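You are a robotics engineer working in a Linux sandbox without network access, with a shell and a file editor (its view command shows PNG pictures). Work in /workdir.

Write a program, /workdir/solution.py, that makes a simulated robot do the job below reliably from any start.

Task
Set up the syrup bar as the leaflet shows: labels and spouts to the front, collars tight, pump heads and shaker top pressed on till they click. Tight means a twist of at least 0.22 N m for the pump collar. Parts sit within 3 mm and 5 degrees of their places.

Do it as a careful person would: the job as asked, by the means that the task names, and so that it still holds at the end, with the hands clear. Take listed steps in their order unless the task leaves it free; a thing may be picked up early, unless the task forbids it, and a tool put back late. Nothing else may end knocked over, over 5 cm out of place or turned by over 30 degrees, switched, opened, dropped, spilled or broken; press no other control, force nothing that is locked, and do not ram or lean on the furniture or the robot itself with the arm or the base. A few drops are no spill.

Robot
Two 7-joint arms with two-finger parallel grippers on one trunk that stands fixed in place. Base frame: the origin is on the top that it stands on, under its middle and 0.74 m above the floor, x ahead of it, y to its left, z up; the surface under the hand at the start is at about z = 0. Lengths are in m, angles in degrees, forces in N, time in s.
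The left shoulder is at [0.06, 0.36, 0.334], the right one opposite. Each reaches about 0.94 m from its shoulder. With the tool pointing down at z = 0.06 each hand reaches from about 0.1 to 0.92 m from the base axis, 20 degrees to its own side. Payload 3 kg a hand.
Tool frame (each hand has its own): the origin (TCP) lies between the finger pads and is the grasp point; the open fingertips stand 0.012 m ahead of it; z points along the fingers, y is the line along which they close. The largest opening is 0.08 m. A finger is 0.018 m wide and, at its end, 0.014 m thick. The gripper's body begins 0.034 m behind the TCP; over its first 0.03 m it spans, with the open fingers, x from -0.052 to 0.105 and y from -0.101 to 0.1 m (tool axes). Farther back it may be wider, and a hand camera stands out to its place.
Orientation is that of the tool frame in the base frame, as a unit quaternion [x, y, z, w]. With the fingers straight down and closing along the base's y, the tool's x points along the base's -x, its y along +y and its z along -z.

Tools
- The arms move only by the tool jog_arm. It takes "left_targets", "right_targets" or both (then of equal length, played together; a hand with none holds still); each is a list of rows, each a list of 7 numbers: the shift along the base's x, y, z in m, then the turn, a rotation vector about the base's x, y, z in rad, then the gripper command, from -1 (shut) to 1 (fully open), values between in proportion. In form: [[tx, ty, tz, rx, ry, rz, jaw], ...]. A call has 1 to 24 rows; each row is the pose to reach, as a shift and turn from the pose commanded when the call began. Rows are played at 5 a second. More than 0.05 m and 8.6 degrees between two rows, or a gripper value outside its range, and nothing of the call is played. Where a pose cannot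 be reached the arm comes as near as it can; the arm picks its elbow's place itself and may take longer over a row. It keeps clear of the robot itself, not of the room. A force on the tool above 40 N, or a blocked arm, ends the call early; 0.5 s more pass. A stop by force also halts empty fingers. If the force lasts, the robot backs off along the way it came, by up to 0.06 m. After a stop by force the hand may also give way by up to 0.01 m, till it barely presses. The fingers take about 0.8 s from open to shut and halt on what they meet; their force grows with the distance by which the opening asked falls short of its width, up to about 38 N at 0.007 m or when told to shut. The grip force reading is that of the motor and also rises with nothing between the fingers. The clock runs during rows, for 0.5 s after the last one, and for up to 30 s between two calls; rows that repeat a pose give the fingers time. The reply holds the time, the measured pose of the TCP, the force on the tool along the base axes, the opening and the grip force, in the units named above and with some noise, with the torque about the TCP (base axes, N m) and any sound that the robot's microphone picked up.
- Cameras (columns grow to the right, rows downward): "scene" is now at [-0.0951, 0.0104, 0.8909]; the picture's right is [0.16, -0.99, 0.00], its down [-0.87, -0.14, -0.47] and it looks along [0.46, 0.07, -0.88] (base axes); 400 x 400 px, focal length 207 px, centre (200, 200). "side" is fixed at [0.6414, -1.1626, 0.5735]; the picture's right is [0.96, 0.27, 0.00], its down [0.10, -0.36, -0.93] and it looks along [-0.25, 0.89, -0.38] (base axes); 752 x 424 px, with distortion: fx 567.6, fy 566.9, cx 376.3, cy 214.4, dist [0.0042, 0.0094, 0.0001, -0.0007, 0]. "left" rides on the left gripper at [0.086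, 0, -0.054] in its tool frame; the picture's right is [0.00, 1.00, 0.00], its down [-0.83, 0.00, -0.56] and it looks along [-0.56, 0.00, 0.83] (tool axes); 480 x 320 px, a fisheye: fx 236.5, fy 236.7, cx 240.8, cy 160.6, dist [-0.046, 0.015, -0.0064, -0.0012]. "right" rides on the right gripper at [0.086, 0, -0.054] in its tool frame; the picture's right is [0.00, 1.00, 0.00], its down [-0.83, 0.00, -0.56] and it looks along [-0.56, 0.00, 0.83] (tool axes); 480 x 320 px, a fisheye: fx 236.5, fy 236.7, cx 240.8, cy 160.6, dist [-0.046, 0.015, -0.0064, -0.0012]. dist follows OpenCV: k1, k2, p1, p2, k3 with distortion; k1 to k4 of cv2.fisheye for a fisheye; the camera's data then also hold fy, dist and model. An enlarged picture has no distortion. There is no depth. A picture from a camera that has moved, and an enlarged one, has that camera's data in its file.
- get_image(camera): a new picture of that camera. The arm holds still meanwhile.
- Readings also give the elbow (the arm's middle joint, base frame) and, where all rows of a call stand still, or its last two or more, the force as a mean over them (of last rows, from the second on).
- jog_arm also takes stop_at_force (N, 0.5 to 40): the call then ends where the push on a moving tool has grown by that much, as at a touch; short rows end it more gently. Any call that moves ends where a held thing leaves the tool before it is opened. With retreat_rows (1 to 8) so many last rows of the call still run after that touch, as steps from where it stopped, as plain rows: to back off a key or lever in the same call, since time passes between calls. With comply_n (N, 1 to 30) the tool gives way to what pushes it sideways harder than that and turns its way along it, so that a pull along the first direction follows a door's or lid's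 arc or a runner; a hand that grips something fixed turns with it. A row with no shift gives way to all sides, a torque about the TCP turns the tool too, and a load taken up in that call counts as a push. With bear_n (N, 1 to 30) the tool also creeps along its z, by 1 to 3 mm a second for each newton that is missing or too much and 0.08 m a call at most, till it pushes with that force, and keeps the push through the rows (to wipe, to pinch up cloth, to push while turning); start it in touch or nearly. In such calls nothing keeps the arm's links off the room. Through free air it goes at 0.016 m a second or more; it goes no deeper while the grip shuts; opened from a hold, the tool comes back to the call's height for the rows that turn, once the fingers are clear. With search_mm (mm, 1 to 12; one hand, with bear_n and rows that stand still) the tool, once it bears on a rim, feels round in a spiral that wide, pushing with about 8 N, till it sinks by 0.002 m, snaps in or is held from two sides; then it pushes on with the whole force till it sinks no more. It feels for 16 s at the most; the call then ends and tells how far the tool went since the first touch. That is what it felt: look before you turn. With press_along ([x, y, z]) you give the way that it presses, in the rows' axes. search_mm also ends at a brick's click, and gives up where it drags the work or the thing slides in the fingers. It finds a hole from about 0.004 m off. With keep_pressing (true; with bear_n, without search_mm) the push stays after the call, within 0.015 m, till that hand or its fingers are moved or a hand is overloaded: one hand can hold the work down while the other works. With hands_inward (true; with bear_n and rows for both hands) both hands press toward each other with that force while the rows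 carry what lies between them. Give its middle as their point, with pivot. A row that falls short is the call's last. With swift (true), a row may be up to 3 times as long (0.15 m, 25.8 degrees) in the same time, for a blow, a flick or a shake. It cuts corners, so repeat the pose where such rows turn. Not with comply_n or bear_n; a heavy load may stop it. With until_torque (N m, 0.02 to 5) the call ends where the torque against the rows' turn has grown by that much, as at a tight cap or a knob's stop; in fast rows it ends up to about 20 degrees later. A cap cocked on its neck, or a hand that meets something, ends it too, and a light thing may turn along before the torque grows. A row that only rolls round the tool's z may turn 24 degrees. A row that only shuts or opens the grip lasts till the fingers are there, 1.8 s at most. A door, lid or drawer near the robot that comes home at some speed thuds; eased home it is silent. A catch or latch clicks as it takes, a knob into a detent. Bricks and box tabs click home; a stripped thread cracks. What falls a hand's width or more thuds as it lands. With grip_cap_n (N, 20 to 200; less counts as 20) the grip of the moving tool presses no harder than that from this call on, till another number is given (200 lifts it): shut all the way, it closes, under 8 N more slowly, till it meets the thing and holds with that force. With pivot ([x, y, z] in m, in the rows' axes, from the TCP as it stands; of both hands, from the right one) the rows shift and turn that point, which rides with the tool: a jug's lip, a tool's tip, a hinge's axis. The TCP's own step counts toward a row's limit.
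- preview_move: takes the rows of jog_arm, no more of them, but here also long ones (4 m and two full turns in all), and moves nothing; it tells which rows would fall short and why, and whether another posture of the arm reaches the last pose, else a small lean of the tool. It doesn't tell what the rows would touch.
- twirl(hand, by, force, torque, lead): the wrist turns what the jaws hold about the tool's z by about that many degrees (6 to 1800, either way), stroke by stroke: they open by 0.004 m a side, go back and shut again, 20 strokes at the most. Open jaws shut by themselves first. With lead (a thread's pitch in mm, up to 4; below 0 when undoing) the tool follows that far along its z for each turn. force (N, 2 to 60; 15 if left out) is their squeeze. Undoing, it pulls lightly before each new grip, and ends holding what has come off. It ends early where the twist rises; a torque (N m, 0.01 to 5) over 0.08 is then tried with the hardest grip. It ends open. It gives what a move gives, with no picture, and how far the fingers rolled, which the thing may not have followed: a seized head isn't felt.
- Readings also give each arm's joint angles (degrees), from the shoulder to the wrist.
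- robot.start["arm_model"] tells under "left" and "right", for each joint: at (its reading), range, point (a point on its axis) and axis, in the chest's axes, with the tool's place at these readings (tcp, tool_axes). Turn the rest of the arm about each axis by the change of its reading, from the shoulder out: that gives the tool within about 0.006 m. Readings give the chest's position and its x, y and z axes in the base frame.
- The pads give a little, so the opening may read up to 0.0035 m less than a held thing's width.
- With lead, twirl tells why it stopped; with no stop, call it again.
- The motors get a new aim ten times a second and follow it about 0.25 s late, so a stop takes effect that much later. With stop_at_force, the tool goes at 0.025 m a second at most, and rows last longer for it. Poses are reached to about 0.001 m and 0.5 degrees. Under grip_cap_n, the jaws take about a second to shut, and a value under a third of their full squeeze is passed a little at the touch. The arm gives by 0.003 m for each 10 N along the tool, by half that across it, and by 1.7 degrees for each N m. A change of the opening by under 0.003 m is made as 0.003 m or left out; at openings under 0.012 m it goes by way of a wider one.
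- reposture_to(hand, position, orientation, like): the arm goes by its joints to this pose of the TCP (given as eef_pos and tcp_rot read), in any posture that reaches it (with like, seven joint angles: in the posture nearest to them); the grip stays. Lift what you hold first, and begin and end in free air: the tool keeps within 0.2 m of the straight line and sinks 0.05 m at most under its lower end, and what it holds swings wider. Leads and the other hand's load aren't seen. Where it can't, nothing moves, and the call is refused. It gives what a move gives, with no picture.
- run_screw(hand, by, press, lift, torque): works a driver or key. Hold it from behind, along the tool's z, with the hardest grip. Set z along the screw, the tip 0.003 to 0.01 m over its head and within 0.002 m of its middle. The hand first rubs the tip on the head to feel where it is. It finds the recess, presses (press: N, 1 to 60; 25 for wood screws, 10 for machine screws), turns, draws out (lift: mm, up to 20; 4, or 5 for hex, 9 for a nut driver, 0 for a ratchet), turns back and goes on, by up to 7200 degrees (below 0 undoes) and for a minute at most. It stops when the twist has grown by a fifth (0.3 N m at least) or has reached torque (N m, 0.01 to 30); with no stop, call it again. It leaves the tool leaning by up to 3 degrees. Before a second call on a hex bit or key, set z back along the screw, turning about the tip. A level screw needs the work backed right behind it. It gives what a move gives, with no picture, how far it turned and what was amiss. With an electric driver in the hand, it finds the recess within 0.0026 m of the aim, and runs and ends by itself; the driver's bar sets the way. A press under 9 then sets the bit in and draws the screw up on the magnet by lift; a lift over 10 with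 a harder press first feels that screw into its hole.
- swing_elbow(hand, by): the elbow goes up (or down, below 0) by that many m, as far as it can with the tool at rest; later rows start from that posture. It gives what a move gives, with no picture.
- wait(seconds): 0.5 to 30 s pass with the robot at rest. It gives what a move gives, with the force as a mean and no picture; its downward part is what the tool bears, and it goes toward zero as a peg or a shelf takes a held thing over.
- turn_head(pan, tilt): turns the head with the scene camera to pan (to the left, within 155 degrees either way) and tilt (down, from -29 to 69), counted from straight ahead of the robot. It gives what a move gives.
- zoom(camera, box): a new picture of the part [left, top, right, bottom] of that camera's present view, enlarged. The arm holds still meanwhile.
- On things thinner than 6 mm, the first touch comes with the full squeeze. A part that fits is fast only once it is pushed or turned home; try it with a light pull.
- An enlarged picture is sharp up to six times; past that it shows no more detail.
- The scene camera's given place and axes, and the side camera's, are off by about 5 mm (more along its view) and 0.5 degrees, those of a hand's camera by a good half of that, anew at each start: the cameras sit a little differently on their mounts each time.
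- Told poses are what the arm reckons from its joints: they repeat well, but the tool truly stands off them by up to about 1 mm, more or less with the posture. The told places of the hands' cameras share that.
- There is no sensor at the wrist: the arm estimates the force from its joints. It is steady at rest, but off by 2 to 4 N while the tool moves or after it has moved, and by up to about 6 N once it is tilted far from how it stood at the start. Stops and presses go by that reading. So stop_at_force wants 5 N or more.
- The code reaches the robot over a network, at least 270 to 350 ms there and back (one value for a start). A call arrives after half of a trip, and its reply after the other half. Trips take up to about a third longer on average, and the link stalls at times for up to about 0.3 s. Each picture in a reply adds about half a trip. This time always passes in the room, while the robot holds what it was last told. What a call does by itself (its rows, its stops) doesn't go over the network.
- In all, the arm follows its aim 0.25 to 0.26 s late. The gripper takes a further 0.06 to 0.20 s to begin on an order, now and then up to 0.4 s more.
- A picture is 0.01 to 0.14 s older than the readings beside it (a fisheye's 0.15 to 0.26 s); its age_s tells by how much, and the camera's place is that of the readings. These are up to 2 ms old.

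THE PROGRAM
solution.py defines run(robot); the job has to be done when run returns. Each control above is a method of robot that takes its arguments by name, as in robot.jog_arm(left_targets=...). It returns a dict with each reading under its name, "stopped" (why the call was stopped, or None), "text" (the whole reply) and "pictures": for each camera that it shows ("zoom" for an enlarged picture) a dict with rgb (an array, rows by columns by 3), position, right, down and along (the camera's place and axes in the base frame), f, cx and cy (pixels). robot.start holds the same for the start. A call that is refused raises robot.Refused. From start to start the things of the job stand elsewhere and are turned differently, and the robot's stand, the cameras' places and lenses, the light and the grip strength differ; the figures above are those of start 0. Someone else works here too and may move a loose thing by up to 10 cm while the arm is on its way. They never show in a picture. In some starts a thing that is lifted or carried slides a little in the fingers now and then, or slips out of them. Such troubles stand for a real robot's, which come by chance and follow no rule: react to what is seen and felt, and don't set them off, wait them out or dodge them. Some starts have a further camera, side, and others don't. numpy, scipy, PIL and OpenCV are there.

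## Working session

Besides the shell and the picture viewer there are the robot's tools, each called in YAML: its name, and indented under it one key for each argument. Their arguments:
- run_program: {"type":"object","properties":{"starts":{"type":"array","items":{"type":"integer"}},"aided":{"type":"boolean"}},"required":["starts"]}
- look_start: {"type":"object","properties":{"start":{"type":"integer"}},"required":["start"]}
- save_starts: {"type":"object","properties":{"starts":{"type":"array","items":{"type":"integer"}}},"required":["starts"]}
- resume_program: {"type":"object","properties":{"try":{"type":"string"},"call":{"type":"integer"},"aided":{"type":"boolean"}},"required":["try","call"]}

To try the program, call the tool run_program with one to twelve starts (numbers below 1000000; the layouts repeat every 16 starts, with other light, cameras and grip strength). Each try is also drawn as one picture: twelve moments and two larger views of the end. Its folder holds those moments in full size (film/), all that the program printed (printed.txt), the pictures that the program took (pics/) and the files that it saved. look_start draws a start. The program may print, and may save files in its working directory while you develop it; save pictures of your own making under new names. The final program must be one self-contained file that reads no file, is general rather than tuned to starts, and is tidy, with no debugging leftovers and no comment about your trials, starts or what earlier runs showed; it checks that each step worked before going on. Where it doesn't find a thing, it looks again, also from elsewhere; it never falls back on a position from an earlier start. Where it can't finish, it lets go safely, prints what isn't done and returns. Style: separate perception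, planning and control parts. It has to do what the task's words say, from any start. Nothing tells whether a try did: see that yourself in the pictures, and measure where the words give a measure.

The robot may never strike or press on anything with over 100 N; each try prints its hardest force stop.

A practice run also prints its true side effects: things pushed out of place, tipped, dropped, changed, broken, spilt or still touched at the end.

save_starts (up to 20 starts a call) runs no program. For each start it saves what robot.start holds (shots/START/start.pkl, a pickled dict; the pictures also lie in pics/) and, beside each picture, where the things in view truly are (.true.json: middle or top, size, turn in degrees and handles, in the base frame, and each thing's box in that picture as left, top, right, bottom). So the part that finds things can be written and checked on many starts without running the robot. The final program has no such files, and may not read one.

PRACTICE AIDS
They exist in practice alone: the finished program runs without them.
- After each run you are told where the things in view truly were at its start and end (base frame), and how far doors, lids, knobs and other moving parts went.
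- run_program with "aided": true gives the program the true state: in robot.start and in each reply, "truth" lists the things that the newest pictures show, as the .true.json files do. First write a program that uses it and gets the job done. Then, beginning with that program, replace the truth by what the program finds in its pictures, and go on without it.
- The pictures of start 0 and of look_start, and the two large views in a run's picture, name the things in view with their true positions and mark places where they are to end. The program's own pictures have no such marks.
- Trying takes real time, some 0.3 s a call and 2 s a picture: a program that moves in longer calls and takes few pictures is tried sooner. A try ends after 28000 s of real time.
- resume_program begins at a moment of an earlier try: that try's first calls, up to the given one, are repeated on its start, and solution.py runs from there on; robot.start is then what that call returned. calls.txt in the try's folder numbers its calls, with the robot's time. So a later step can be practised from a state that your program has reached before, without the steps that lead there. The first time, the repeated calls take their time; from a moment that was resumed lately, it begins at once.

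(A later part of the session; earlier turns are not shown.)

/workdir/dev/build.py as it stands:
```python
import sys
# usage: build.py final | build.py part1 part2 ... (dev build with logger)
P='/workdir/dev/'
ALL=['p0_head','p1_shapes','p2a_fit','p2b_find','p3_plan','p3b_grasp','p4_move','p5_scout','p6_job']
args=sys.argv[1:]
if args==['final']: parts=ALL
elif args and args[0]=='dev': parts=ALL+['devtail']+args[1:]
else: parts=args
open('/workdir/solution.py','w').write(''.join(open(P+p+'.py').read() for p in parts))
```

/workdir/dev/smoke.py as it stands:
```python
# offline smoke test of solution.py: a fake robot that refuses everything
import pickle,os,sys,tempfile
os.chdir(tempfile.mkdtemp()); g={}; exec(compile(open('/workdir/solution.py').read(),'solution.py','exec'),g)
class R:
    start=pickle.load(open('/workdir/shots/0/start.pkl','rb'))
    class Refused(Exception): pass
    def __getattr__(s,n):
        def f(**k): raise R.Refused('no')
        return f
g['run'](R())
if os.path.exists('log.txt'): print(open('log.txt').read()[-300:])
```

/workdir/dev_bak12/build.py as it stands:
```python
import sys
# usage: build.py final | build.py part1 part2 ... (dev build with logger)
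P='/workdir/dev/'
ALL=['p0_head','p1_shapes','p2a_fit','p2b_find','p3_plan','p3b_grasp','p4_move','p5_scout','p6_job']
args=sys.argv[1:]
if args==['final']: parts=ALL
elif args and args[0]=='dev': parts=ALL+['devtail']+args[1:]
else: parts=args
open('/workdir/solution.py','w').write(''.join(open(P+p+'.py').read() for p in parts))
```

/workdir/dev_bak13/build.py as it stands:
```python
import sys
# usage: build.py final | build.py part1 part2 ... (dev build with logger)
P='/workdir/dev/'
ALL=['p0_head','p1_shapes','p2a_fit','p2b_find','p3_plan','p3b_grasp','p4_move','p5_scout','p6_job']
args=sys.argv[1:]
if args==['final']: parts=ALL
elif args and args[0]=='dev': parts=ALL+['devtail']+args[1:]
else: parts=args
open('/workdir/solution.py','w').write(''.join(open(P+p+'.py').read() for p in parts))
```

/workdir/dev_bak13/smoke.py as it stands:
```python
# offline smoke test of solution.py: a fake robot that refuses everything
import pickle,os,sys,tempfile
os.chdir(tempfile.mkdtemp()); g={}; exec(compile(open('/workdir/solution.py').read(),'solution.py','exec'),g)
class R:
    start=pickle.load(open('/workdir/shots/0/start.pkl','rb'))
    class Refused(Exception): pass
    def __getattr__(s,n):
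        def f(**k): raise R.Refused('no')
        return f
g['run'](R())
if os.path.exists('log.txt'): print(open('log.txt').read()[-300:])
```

```bash
cd /workdir; grep -n -E 'force on the tool|40 N|stopped in row' runs/043_start215/log.txt | cut -c1-230 | head; echo; grep -h -B1 -E 'held thing left' runs/03[6-9]_*/log.txt runs/04[0-2]_*/log.txt | cut -c1-130 | head -70
```

```text
161:#111 jog_arm {'stop_at_force': 7} r d=[  0.   0. -19.] j=-1.00 n=10 t 278.4 p [0.3795, -0.3113, 0.1301] F [-0.8, 0.5, -2.2] T [0.08, -0.24, 0.1] w 0.0278 26.7  stopped in row 8 (right hand): the force on the tool changed by as
206:#148 jog_arm {'stop_at_force': 7} r d=[  0.    0.  -16.4] j=-1.00 n=9 t 329.7 p [0.3375, 0.1464, 0.0382] F [-0.3, -0.5, 0.1] T [0.02, -0.05, -0.07] w 0.0027 26.8  stopped in row 6 (right hand): the force on the tool changed by
207:#149 jog_arm {'stop_at_force': 11} r d=[  0.    0.  -11.9] j=-1.00 n=6 t 331.3 p [0.3376, 0.1464, 0.0382] F [0.0, -0.5, 0.2] T [-0.02, -0.02, -0.01] w 0.0027 26.8  stopped in row 4 (right hand): the force on the tool changed b
278:#184 jog_arm {'stop_at_force': 7} r d=[  0.    0.  -16.3] j=-1.00 n=9 t 400.6 p [0.3419, 0.1962, 0.0418] F [1.0, 0.6, -1.2] T [-0.01, 0.14, 0.05] w 0.0029 26.9  stopped in row 5 (right hand): the force on the tool changed by a
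279:#185 jog_arm {'stop_at_force': 11} r d=[  0.    0.  -16.3] j=-1.00 n=9 t 402.3 p [0.3416, 0.1966, 0.0416] F [0.4, 0.2, -0.3] T [0.15, -0.03, 0.09] w 0.0029 27.1  stopped in row 4 (right hand): the force on the tool changed by 
280:#186 jog_arm {'bear_n': 12, 'search_mm': 4, 'press_along': [0, 0, -1]} r d=[0. 0. 0.] j=-1.00 n=3 t 409.0 p [0.3374, 0.1938, 0.0347] F [1.7, -1.1, 0.9] T [0.14, 0.14, 0.03] w 0.0029 27.0  the right tool went since the first to
351:#221 jog_arm {'stop_at_force': 7} r d=[  0.    0.  -16.2] j=-1.00 n=9 t 460.5 p [0.3382, 0.1928, 0.0364] F [0.4, 0.5, 1.0] T [-0.18, 0.0, 0.01] w 0.0029 27.3  stopped in row 6 (right hand): the force on the tool changed by as 
422:#256 jog_arm {'stop_at_force': 7} r d=[  0.    0.  -16.4] j=-1.00 n=9 t 513.3 p [0.3435, 0.1967, 0.0419] F [1.5, 0.5, -0.4] T [0.08, 0.09, 0.04] w 0.0027 27.3  stopped in row 5 (right hand): the force on the tool changed by as
423:#257 jog_arm {'stop_at_force': 11} r d=[  0.    0.  -15.6] j=-1.00 n=8 t 514.8 p [0.3439, 0.1967, 0.042] F [1.2, -0.6, 0.3] T [0.01, 0.01, 0.11] w 0.0027 27.0  stopped in row 3 (right hand): the force on the tool changed by as
424:#258 jog_arm {'bear_n': 12, 'search_mm': 4, 'press_along': [0, 0, -1]} r d=[0. 0. 0.] j=-1.00 n=3 t 529.1 p [0.3409, 0.1936, 0.038] F [0.4, -0.8, 2.6] T [0.08, -0.19, -0.01] w 0.0027 27.1  the right tool went since the first t

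#131 jog_arm  r d=[0. 0. 0.] j=-1.00 n=1 t 282.1 p [0.187, 0.3494, 0.1315] F [0.6, -1.0, 1.4] T [0.03, 0.22, -0.05] w 0.0279 25.9 
#132 jog_arm  r d=[ 0.  0. 60.] j=-1.00 n=5 t 283.8 p [0.1869, 0.3502, 0.1868] F [1.4, 1.3, -4.1] T [0.0, 0.4, 0.16] w 0.0 19.2  s
--
   #593 TRUTH new place sprinkle shaker [0.373, 0.437, 0.034] 67.0 0
#593 jog_arm  l d=[ 0.  0. 40.] j=-1.00 n=3 t 1461.2 p [0.3772, 0.4213, 0.0858] F [-2.4, 0.3, 0.4] T [0.11, -0.08, -0.12] w 0.0124
--
#145 jog_arm  r d=[0. 0. 0.] j=-1.00 n=1 t 269.0 p [0.5197, 0.2067, 0.1281] F [-1.0, -0.1, 1.1] T [0.19, 0.03, -0.1] w 0.0279 32.9
#146 jog_arm  r d=[ 0.  0. 60.] j=-1.00 n=5 t 270.5 p [0.5197, 0.2074, 0.1757] F [-0.5, 0.8, 2.9] T [0.07, 0.02, -0.1] w 0.0 23.4 
--
#252 jog_arm  r d=[0. 0. 0.] j=-1.00 n=1 t 481.5 p [0.4418, -0.5196, 0.1375] F [-0.5, 0.7, 1.2] T [0.06, 0.16, -0.04] w 0.0112 32.
#253 jog_arm  r d=[  0.   0. 140.] j=-1.00 n=10 t 483.7 p [0.4421, -0.5193, 0.2276] F [0.0, 0.5, -0.2] T [0.1, 0.23, -0.24] w 0.0 
--
   #509 TRUTH new place pump head [0.57, -0.403, 0.013] 37.0 167
#509 reposture_to  r  t 1321.2 p [0.5547, -0.5003, 0.2263] F [6.8, 18.9, 1.9] T [-1.34, 0.82, -0.77] w 0.0 25.1 q [-36.4, -2.0, 20
!! head of the chocolate flask: the arm stopped on its way: stopped (right hand): the held thing left the tool; the commanded pose
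--
   #678 TRUTH new place sprinkle shaker [0.423, 0.297, 0.034] -69.0 1
#678 jog_arm  r d=[ 0.  0. 40.] j=-1.00 n=3 t 1700.4 p [0.4047, 0.3, 0.0858] F [0.2, 1.3, 0.2] T [-0.07, 0.06, -0.11] w 0.0224 0.0
!! sprinkle shaker: the hand did not get through
#679 jog_arm  r d=[0.7 0.1 0.1] j=-1.00 n=1 t 1701.2 p [0.4051, 0.3001, 0.0859] F [-0.1, 1.6, 1.2] T [-0.15, 0.03, -0.22] w 0.0 25
--
#322 jog_arm  l d=[0. 0. 0.] j=-1.00 n=1 t 685.1 p [0.5121, -0.2675, 0.1375] F [1.0, 1.3, 0.7] T [-0.22, 0.19, -0.03] w 0.0112 40.
#323 jog_arm  l d=[  0.   0. 140.] j=-1.00 n=10 t 687.4 p [0.5122, -0.2676, 0.2454] F [1.5, 1.6, 0.3] T [-0.18, 0.16, -0.16] w 0.0
--
#124 jog_arm  l d=[0. 0. 0.] j=-1.00 n=1 t 227.6 p [0.4914, 0.286, 0.1285] F [2.2, 0.9, 2.7] T [-0.02, 0.14, 0.11] w 0.0279 45.1  
#125 jog_arm  l d=[ 0.  0. 60.] j=-1.00 n=5 t 229.1 p [0.491, 0.2859, 0.178] F [2.3, -1.1, -1.7] T [0.26, 0.2, -0.18] w 0.0 33.4  
--
   #60 TRUTH new place drip trough [0.281, -0.019, 0.01] -92.0 0
#60 jog_arm  l d=[ 0.  0. 60.] j=-1.00 n=4 t 128.9 p [0.2769, -0.0162, 0.0805] F [-0.3, 0.1, 0.8] T [-0.05, -0.11, -0.11] w 0.0 25
--
#480 reposture_to  r  t 1179.7 p [0.1971, 0.1372, 0.1834] F [0.5, -0.1, -1.0] T [-0.04, 0.0, 0.03] w 0.0273 32.0 q [29.9, 10.2, 44
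#481 reposture_to  r  t 1181.3 p [0.3228, 0.103, 0.2226] F [-1.6, -0.3, -2.1] T [-0.08, -0.25, 0.06] w 0.0 21.5 q [34.4, 6.6, 26.5
!! head of the chocolate flask: the arm stopped on its way: stopped (right hand): the held thing left the tool; the commanded pose
--
#87 jog_arm  r d=[0. 0. 0.] j=-1.00 n=1 t 176.9 p [0.3562, 0.2559, 0.1286] F [0.5, 0.1, 2.1] T [0.01, -0.06, 0.14] w 0.0279 36.6  
#88 jog_arm  r d=[ 0.  0. 60.] j=-1.00 n=5 t 178.6 p [0.3554, 0.2568, 0.1886] F [0.3, 0.0, -0.1] T [0.14, 0.01, 0.0] w 0.0 25.6  s
--
   #58 TRUTH new place drip trough [0.253, -0.114, 0.01] -91.0 0
#58 jog_arm  l d=[ 0.  0. 60.] j=-1.00 n=5 t 120.1 p [0.2595, -0.1124, 0.0804] F [0.2, 0.6, -1.4] T [0.0, 0.23, -0.03] w 0.0 28.7 
--
   #156 TRUTH new place mint syrup flask [0.264, 0.076, 0.026] 143.0 91
#156 reposture_to  l  t 292.4 p [0.2218, -0.0125, 0.2056] F [0.4, -0.3, -0.5] T [0.04, -0.08, 0.01] w 0.0 25.9 q [50.6, -12.7, 16.
!! mint flask: the arm stopped on its way: stopped (left hand): the held thing left the tool; the commanded pose is now the measur
--
   #586 TRUTH new place sprinkle shaker [0.389, 0.299, 0.034] -62.0 0
#586 jog_arm  r d=[ 0.  0. 40.] j=-1.00 n=3 t 1459.5 p [0.4053, 0.3018, 0.0858] F [-0.1, -0.8, 0.6] T [-0.2, 0.07, -0.22] w 0.025 
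--
#577 jog_arm  l d=[ 0.  0. 40.] j=-1.00 n=3 t 1474.2 p [0.1668, -0.2636, 0.0568] F [1.4, -2.8, -1.3] T [0.06, 0.34, -0.22] w 0.045
#578 reposture_to  l  t 1478.8 p [0.2206, 0.0021, 0.2517] F [-0.3, -0.6, 0.4] T [0.03, -0.09, -0.12] w 0.0349 0.1 q [35.4, -6.7, 3
!! shaker top: the arm stopped on its way: stopped (left hand): the held thing left the tool; the commanded pose is now the measur
--
   #103 TRUTH new place cake batter syrup flask [0.57, 0.613, 0.032] 175.0 90
#103 jog_arm  l d=[ 0.  0. 60.] j=-1.00 n=5 t 228.6 p [0.5505, 0.4995, 0.188] F [1.1, -1.4, 0.4] T [0.24, 0.13, -0.09] w 0.0 29.9 
--
#229 jog_arm  l d=[0. 0. 0.] j=-1.00 n=1 t 540.5 p [0.5196, 0.4302, 0.1287] F [0.4, 1.9, 3.3] T [-0.07, -0.02, 0.08] w 0.0279 38.2
#230 jog_arm  l d=[ 0.  0. 60.] j=-1.00 n=5 t 542.1 p [0.5184, 0.4304, 0.1841] F [1.3, 0.8, -0.6] T [-0.08, 0.11, -0.06] w 0.0 29.
--
#81 jog_arm  l d=[0. 0. 0.] j=-1.00 n=1 t 156.1 p [0.4362, 0.2425, 0.1282] F [1.6, -1.3, 1.5] T [0.01, -0.08, 0.1] w 0.0281 30.9  
#82 jog_arm  l d=[ 0.  0. 60.] j=-1.00 n=5 t 157.6 p [0.4358, 0.243, 0.1781] F [1.0, 0.2, 0.7] T [-0.04, 0.16, -0.08] w 0.0 24.4  
--
   #469 TRUTH new place pump head [0.147, 0.219, 0.012] -92.0 1
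#469 reposture_to  r  t 1235.4 p [0.3792, 0.1217, 0.2526] F [-1.4, 0.0, 0.1] T [0.15, -0.38, -0.04] w 0.0 25.9 q [33.7, 10.8, 23.5
!! head of the mint flask: the arm stopped on its way: stopped (right hand): the held thing left the tool; the commanded pose is n
```

```bash
cd /workdir; grep -n -i -E 'force on the tool (was|above|rose|exceed|went)|above 40|too (large|high)|blocked|overload' runs/043_start215/log.txt | cut -c1-330 | head; tail -5 runs/043_start215/printed.txt; grep -o -E 'stopped[^0-9]*[0-9]* ?\([a-z]* hand\): [a-z ]*' runs/043_start215/log.txt | sed -E 's/.*: //' | sort | uniq -c; grep -n -E 'bear_n' runs/043_start215/log.txt | cut -c1-420
```

```text
      7 it sank and bears again
     22 the force on the tool changed by as much as was asked
      1 the force on the tool passed its limit at 
208:#150 jog_arm {'bear_n': 12, 'search_mm': 4, 'press_along': [0, 0, -1]} r d=[0. 0. 0.] j=-1.00 n=3 t 348.8 p [0.3361, 0.1439, 0.0378] F [4.8, -6.1, 9.3] T [0.33, -0.08, 0.02] w 0.0029 26.9  the right tool went since the first touch: [-0.0014, -0.0025, -0.0003]
280:#186 jog_arm {'bear_n': 12, 'search_mm': 4, 'press_along': [0, 0, -1]} r d=[0. 0. 0.] j=-1.00 n=3 t 409.0 p [0.3374, 0.1938, 0.0347] F [1.7, -1.1, 0.9] T [0.14, 0.14, 0.03] w 0.0029 27.0  the right tool went since the first touch: [-0.0041, -0.0026, -0.0065] | stopped in row 3 (right hand): the force on the tool passed its limit at 40 N (the readings are from after the stop); the commanded pose is now the measure
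424:#258 jog_arm {'bear_n': 12, 'search_mm': 4, 'press_along': [0, 0, -1]} r d=[0. 0. 0.] j=-1.00 n=3 t 529.1 p [0.3409, 0.1936, 0.038] F [0.4, -0.8, 2.6] T [0.08, -0.19, -0.01] w 0.0027 27.1  the right tool went since the first touch: [-0.0029, -0.0028, -0.0039] | stopped in row 3 (right hand): it sank and bears again, or is held from two sides; the commanded pose is now the measured one
446:#274 jog_arm {'bear_n': 12, 'search_mm': 4, 'press_along': [0, 0, -1]} r d=[0. 0. 0.] j=-1.00 n=3 t 555.9 p [0.3385, 0.1953, 0.0365] F [-0.7, -1.2, 0.9] T [-0.09, -0.03, 0.02] w 0.0027 27.0  the right tool went since the first touch: [0.0004, -0.0021, -0.003] | stopped in row 3 (right hand): it sank and bears again, or is held from two sides; the commanded pose is now the measured one
521:#313 jog_arm {'bear_n': 12, 'search_mm': 4, 'press_along': [0, 0, -1]} r d=[0. 0. 0.] j=-1.00 n=3 t 616.5 p [0.3363, 0.1948, 0.0365] F [0.3, -1.3, 1.5] T [0.06, 0.01, 0.0] w 0.0027 26.7  the right tool went since the first touch: [0.0023, -0.0017, -0.006] | stopped in row 3 (right hand): it sank and bears again, or is held from two sides; the commanded pose is now the measured one
594:#350 jog_arm {'bear_n': 12, 'search_mm': 4, 'press_along': [0, 0, -1]} r d=[0. 0. 0.] j=-1.00 n=3 t 681.8 p [0.3362, 0.1972, 0.0386] F [0.8, 0.2, -1.3] T [-0.15, -0.1, 0.2] w 0.0029 27.3  the right tool went since the first touch: [-0.0054, -0.0027, -0.0032] | stopped in row 3 (right hand): it sank and bears again, or is held from two sides; the commanded pose is now the measured one
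611:#361 jog_arm {'bear_n': 12, 'search_mm': 4, 'press_along': [0, 0, -1]} r d=[0. 0. 0.] j=-1.00 n=3 t 705.5 p [0.3377, 0.1929, 0.0353] F [0.2, 0.3, -0.7] T [0.18, -0.02, 0.1] w 0.0029 27.0  the right tool went since the first touch: [0.0003, -0.0037, -0.0034] | stopped in row 3 (right hand): it sank and bears again, or is held from two sides; the commanded pose is now the measured one
680:#394 jog_arm {'bear_n': 12, 'search_mm': 4, 'press_along': [0, 0, -1]} r d=[0. 0. 0.] j=-1.00 n=3 t 765.8 p [0.3424, 0.1923, 0.0409] F [0.6, -0.4, -0.6] T [0.21, -0.07, 0.03] w 0.0029 26.8  the right tool went since the first touch: [0.0015, -0.0061, -0.0008] | stopped in row 3 (right hand): it sank and bears again, or is held from two sides; the commanded pose is now the measured one
771:#443 jog_arm {'bear_n': 12, 'search_mm': 4, 'press_along': [0, 0, -1]} r d=[0. 0. 0.] j=-1.00 n=3 t 838.9 p [0.3372, 0.1943, 0.0362] F [1.7, -1.4, 1.0] T [0.01, -0.15, 0.11] w 0.0029 27.0  the right tool went since the first touch: [-0.0002, 0.0037, -0.0033] | stopped in row 3 (right hand): it sank and bears again, or is held from two sides; the commanded pose is now the measured one
```

```bash
cd /workdir; cat dev/p0_head.py dev/p4_move.py
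```

```text
"""Sets up the syrup bar as its leaflet shows.

The file has four parts: the shapes of the things, perception (finding things and measuring their
poses in pictures), planning (arm postures and collision-free ways) and control (moves, skills and
the order of the job). Lengths are in metres and angles in radians unless a name says otherwise.
"""
from contextlib import suppress
from dataclasses import dataclass, field, replace
from functools import cached_property, partial

import cv2
import numpy as np
from scipy import ndimage
from scipy.sparse import csr_matrix
from scipy.sparse.csgraph import dijkstra
from scipy.spatial import cKDTree
from scipy.spatial.transform import Rotation

HANDS = ("left", "right")
OTHER = {"left": "right", "right": "left"}
UP = np.array([0.0, 0.0, 1.0])
DEG = np.pi / 180


class Trouble(Exception):
    """A step did not go as it should."""


def pose(position=(0, 0, 0), rotation=None):
    T = np.eye(4)
    T[:3, 3] = position
    if rotation is not None:
        T[:3, :3] = rotation
    return T


def turn(axis, angle):
    return Rotation.from_euler(axis, angle).as_matrix()


def upright(x, y, z=0.0, yaw=0.0):
    return pose((x, y, z), turn("z", yaw))


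def shifted(T, shift):
    return pose(T[:3, 3] + shift, T[:3, :3])


def raised(T, height):
    return shifted(T, height * UP)


def backed(T, distance):
    return shifted(T, -distance * T[:3, 2])


def inverse(T):
    return pose(-T[:3, :3].T @ T[:3, 3], T[:3, :3].T)


def apply(T, points):
    return np.asarray(points) @ T[:3, :3].T + T[:3, 3]


def yaw_of(T):
    return np.arctan2(T[1, 0] - T[0, 1], T[0, 0] + T[1, 1])


def lean_of(T):
    return np.arccos(np.clip(T[2, 2], -1, 1))


def wrap(angle, period=2 * np.pi):
    return (angle + period / 2) % period - period / 2


def unit(v):
    return v / (np.linalg.norm(v, axis=-1, keepdims=True) + 1e-12)


def rotation_between(A, B):
    """The rotation vector, in base axes, that takes pose A's axes to pose B's."""
    return Rotation.from_matrix(B[:3, :3] @ A[:3, :3].T).as_rotvec()


def apart(A, B):
    return np.linalg.norm(A[:2, 3] - B[:2, 3])


def tool_pose(position, heading, tilt=0.0):
    """Fingers down, the hand camera looking toward `heading`; `tilt` leans the fingers that way too."""
    return pose(position, turn("z", heading) @ turn("y", np.pi - tilt))


@dataclass
class Solid:
    """A box, or with `radius` a box rounded in plan (an upright cylinder if it has no width)."""
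    frame: np.ndarray
    half: tuple
    radius: float = 0.0

    def moved(self, T):
        return Solid(T @ self.frame, self.half, self.radius)


def box(x, y, z):
    bounds = np.array([x, y, z], float)
    return Solid(pose(bounds.mean(1)), tuple(np.diff(bounds)[:, 0] / 2))


def cylinder(radius, z, x=0.0, y=0.0):
    return Solid(pose((x, y, np.mean(z))), (0.0, 0.0, (z[1] - z[0]) / 2), radius)


def moved(solids, T):
    return [solid.moved(T) for solid in solids]


def distances(solids, points):
    """Signed distances from points (..., 3) to each solid: (..., len(solids))."""
    frames = np.array([s.frame for s in solids], np.float32)
    axes = frames[:, :3, :3].transpose(1, 2, 0).reshape(3, -1)
    origins = np.einsum("sij,si->js", frames[:, :3, :3], frames[:, :3, 3])
    halves, radii = np.float32([s.half for s in solids]).T, np.float32([s.radius for s in solids])
    flat = np.asarray(points, np.float32).reshape(-1, 3)
    out = np.empty((len(flat), len(solids)), np.float32)
    for k in range(0, len(flat), 2000):
        x, y, z = np.moveaxis(np.abs((flat[k:k + 2000] @ axes).reshape(-1, 3, len(solids)) - origins) - halves, 1, 0)
        plan = np.hypot(np.maximum(x, 0), np.maximum(y, 0)) + np.minimum(np.maximum(x, y), 0) - radii
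        out[k:k + 2000] = np.hypot(np.maximum(plan, 0), np.maximum(z, 0)) + np.minimum(np.maximum(plan, z), 0)
    return out.reshape(np.shape(points)[:-1] + (len(solids),))


# ======================================================================================================
# Control, part 1: moves and pictures
# ======================================================================================================

GIVE = 0.0006


class Refusal(Trouble):
    """The robot would not make a move, and stands as it stood."""


class Body:
    """The arms and grippers, with their latest readings, the poses and openings last asked of them, and what was heard."""

    def __init__(self, robot):
        self.robot, self.readings = robot, robot.start
        self.arms = {hand: Arm(hand, robot.start["arm_model"][hand]) for hand in HANDS}
        self.jaws = {hand: 0.08 for hand in HANDS}
        self.aims = {hand: self.tool(hand) for hand in HANDS}
        self.sounds = []

    def call(self, name, **arguments):
        try:
            reply = getattr(self.robot, name)(**arguments)
        except self.robot.Refused as refusal:
            raise Refusal(f"{name} was refused: {refusal}") from None
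        if "left_eef_pos" in reply:
            self.readings = reply
        self.sounds += [line for line in reply["text"].splitlines() if line.startswith("heard")]
        return reply

    def tool(self, hand):
        return pose(self.readings[hand + "_eef_pos"], Rotation.from_quat(self.readings[hand + "_tcp_rot"]).as_matrix())

    def posture(self, hand):
        return self.arms[hand].from_readings(self.readings[hand + "_joint angles"])

    def is_at(self, hand, posture):
        return (np.abs(self.posture(hand) - posture).max() < 15 * DEG
                and np.abs(self.tool(hand) - self.arms[hand].tool(posture)).max() < 0.02)

    def width(self, hand):
        return self.readings[hand + "_width"]

    def jog(self, hand, steps, **options):
        """Plays rows of shifts and turns, with the jaws as they were last told."""
        rows = [[*map(float, step), self.jaws[hand] / 0.04 - 1] for step in steps]
        reply = self.call("jog_arm", **{hand + "_targets": rows}, **options)
        aim, last = self.aims[hand], np.array(rows[-1])
        aim = pose(aim[:3, 3] + last[:3], Rotation.from_rotvec(last[3:6]).as_matrix() @ aim[:3, :3])
        strayed = reply["stopped"] or "bear_n" in options or np.linalg.norm(aim[:3, 3] - self.tool(hand)[:3, 3]) > 0.003
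        self.aims[hand] = self.tool(hand) if strayed else aim
        return reply

    def move(self, hand, T, stride=0.02, **options):
        """Goes straight to T in rows no longer than `stride`. Returns whether it got there unhindered."""
        aim = self.aims[hand]
        change = np.r_[T[:3, 3] - aim[:3, 3], rotation_between(aim, T)]
        count = min(24, int(max(np.linalg.norm(change[:3]) / stride, np.linalg.norm(change[3:]) / (7.7 * DEG))) + 1)
        reply = self.jog(hand, np.arange(1, count + 1)[:, None] / count * change, **options)
        return not reply["stopped"] and np.linalg.norm(T[:3, 3] - self.tool(hand)[:3, 3]) < 0.008

    def glide(self, hand, T, stride=0.02, **options):
        """Goes straight to T through what ought to be free air."""
        if not self.move(hand, T, stride, **options):
            raise Trouble("the hand did not get through")

    def settle(self, hand, T, tolerance=0.0004, angle=0.5 * DEG):
        """Corrects what is left between the tool and T. The joints stick a little, so it goes by halves."""
        for _ in range(5):
            here = self.tool(hand)
            error = np.r_[T[:3, 3] - here[:3, 3], rotation_between(here, T)]
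            if np.linalg.norm(error[:3] * [1, 1, 0.4]) < tolerance and np.linalg.norm(error[3:]) < angle:
                return
            self.jog(hand, [0.6 * error])

    def push_down(self, hand, travel, force):
        """Goes down slowly by `travel` and by what the arm then gives, or till it presses with the force."""
        self.move(hand, raised(self.aims[hand], -travel - 0.003 - GIVE * force), 0.002, stop_at_force=force)

    def feel_for_hole(self, hand, force=12):
        self.jog(hand, np.zeros((3, 6)), bear_n=force, search_mm=4, press_along=[0, 0, -1])

    def twirl(self, hand, **arguments):
        reply = self.call("twirl", hand=hand, **arguments)
        self.aims[hand], self.jaws[hand] = self.tool(hand), self.width(hand)
        return reply

    def heard(self, *sounds):
        return any(sound in line for line in self.sounds for sound in sounds)

    def grip(self, hand, opening):
        self.jaws[hand] = opening
        self.jog(hand, np.zeros((1, 6)))

    def reposture(self, hand, q):
        """Moves the joints straight to the posture. Returns whether the robot made that move."""
        arm, T = self.arms[hand], self.arms[hand].tool(q)
        for _ in range(3):
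            with suppress(Refusal):
                reply = self.call("reposture_to", hand=hand, position=T[:3, 3].tolist(), like=arm.to_readings(q).tolist(),
                                  orientation=Rotation.from_matrix(T[:3, :3]).as_quat().tolist())
                self.aims[hand] = self.tool(hand) if reply["stopped"] else T
                if reply["stopped"]:
                    raise Trouble(f"the arm stopped on its way: {reply['stopped']}")
                return True
        return False

    def hand_shadow(self, hand):
        """Solids that stand for a hand's palm and fingers in the view of its own camera."""
        solids, inner = [box(span(0, 0.02), span(0, 0.1), (-0.1, -0.034))], self.width(hand) / 2
        for side in (-1, 1):
            solids += [box(span(0, 0.0095), sorted((side * inner, side * (inner + 0.016))), (-0.009, 0.012)),
                       box(span(0, 0.0115), sorted((side * (inner + 0.002), side * (inner + 0.027))), (-0.04, -0.009))]
        return moved(solids, self.tool(hand))

    def shadow(self, camera):
        """Solids that stand for the parts of the robot that may be in a camera's view."""
        arms = [solid for hand in HANDS for solid in arm_shadow(self.arms[hand], self.posture(hand), 5 if hand == camera else 8)]
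        return HEAD_POST[:2] + arms + (self.hand_shadow(camera) if camera in HANDS else [])


class Cameras:
    """Takes pictures, with what is known of the cameras' mounts and of what stands in their view."""

    def __init__(self, body, room):
        self.body, self.room = body, room
        self.mounts = {camera: np.eye(4) for camera in (*HANDS, "scene")}
        self.lenses = {camera: Picture(body.readings["pictures"][camera], camera) for camera in self.mounts}

    def picture(self, data, camera, without=()):
        return Picture(data, camera, self.mounts[camera], self.body.shadow(camera) + self.room.blockers(without))

    def zoom(self, camera, low, high):
        return self.body.call("zoom", camera=camera, box=[int(v) for v in (*low, *high)])["pictures"]["zoom"]

    def overview(self, without=()):
        """The whole table in one picture, put together from enlarged tiles of the scene camera's view."""
        lens = self.lenses["scene"]
        side, middle = int(min(0.47 * lens.focal[0], lens.size[0] / 4)), lens.size // 2
        tiles = [[self.zoom("scene", middle + side * np.array([i, j]), middle + side * np.array([i + 1, j + 1]))
                  for i in range(-2, 2)] for j in (-1, 0)]
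        rgb = np.vstack([np.hstack([tile["rgb"] for tile in row]) for row in tiles])
        return self.picture({**tiles[0][0], "rgb": rgb}, "scene", without)

    def closeup(self, hand, points, margin, without=()):
        """An enlarged picture from a hand's camera that shows the points and a margin round them."""
        lens = self.lenses[hand]
        lens.pose = self.body.tool(hand) @ CAMERA_ON_TOOL @ self.mounts[hand]
        uv = lens.project(points)
        pixels = margin * lens.focal[0] / np.linalg.norm(points - lens.eye, axis=1, keepdims=True)
        low, high = (np.clip(corner, (70, 5), lens.size - (70, 5)) for corner in ((uv - pixels).min(0), (uv + pixels).max(0)))
        spare = np.maximum(60 - (high - low), 0) / 2
        return self.picture(self.zoom(hand, np.maximum(low - spare, 0), np.minimum(high + spare, lens.size)), hand, without)
```

```bash
cd /workdir; python3 dev/build.py dev && OMP_NUM_THREADS=1 python3 dev/smoke.py 2>&1 | tail -3; grep -c "def experiment" solution.py; df -h /workdir | tail -1
```

```text
f the mint flask, collar of the cake batter flask, collar of the chocolate flask, collar of the raspberry flask, collar of the mint flask, head of the cake batter flask, head of the chocolate flask, head of the raspberry flask, head of the mint flask, sprinkle shaker, shaker top.
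REAL 0 cpu 1 MB 97

0
/dev/vda        252G   14G   68G  17% /
```

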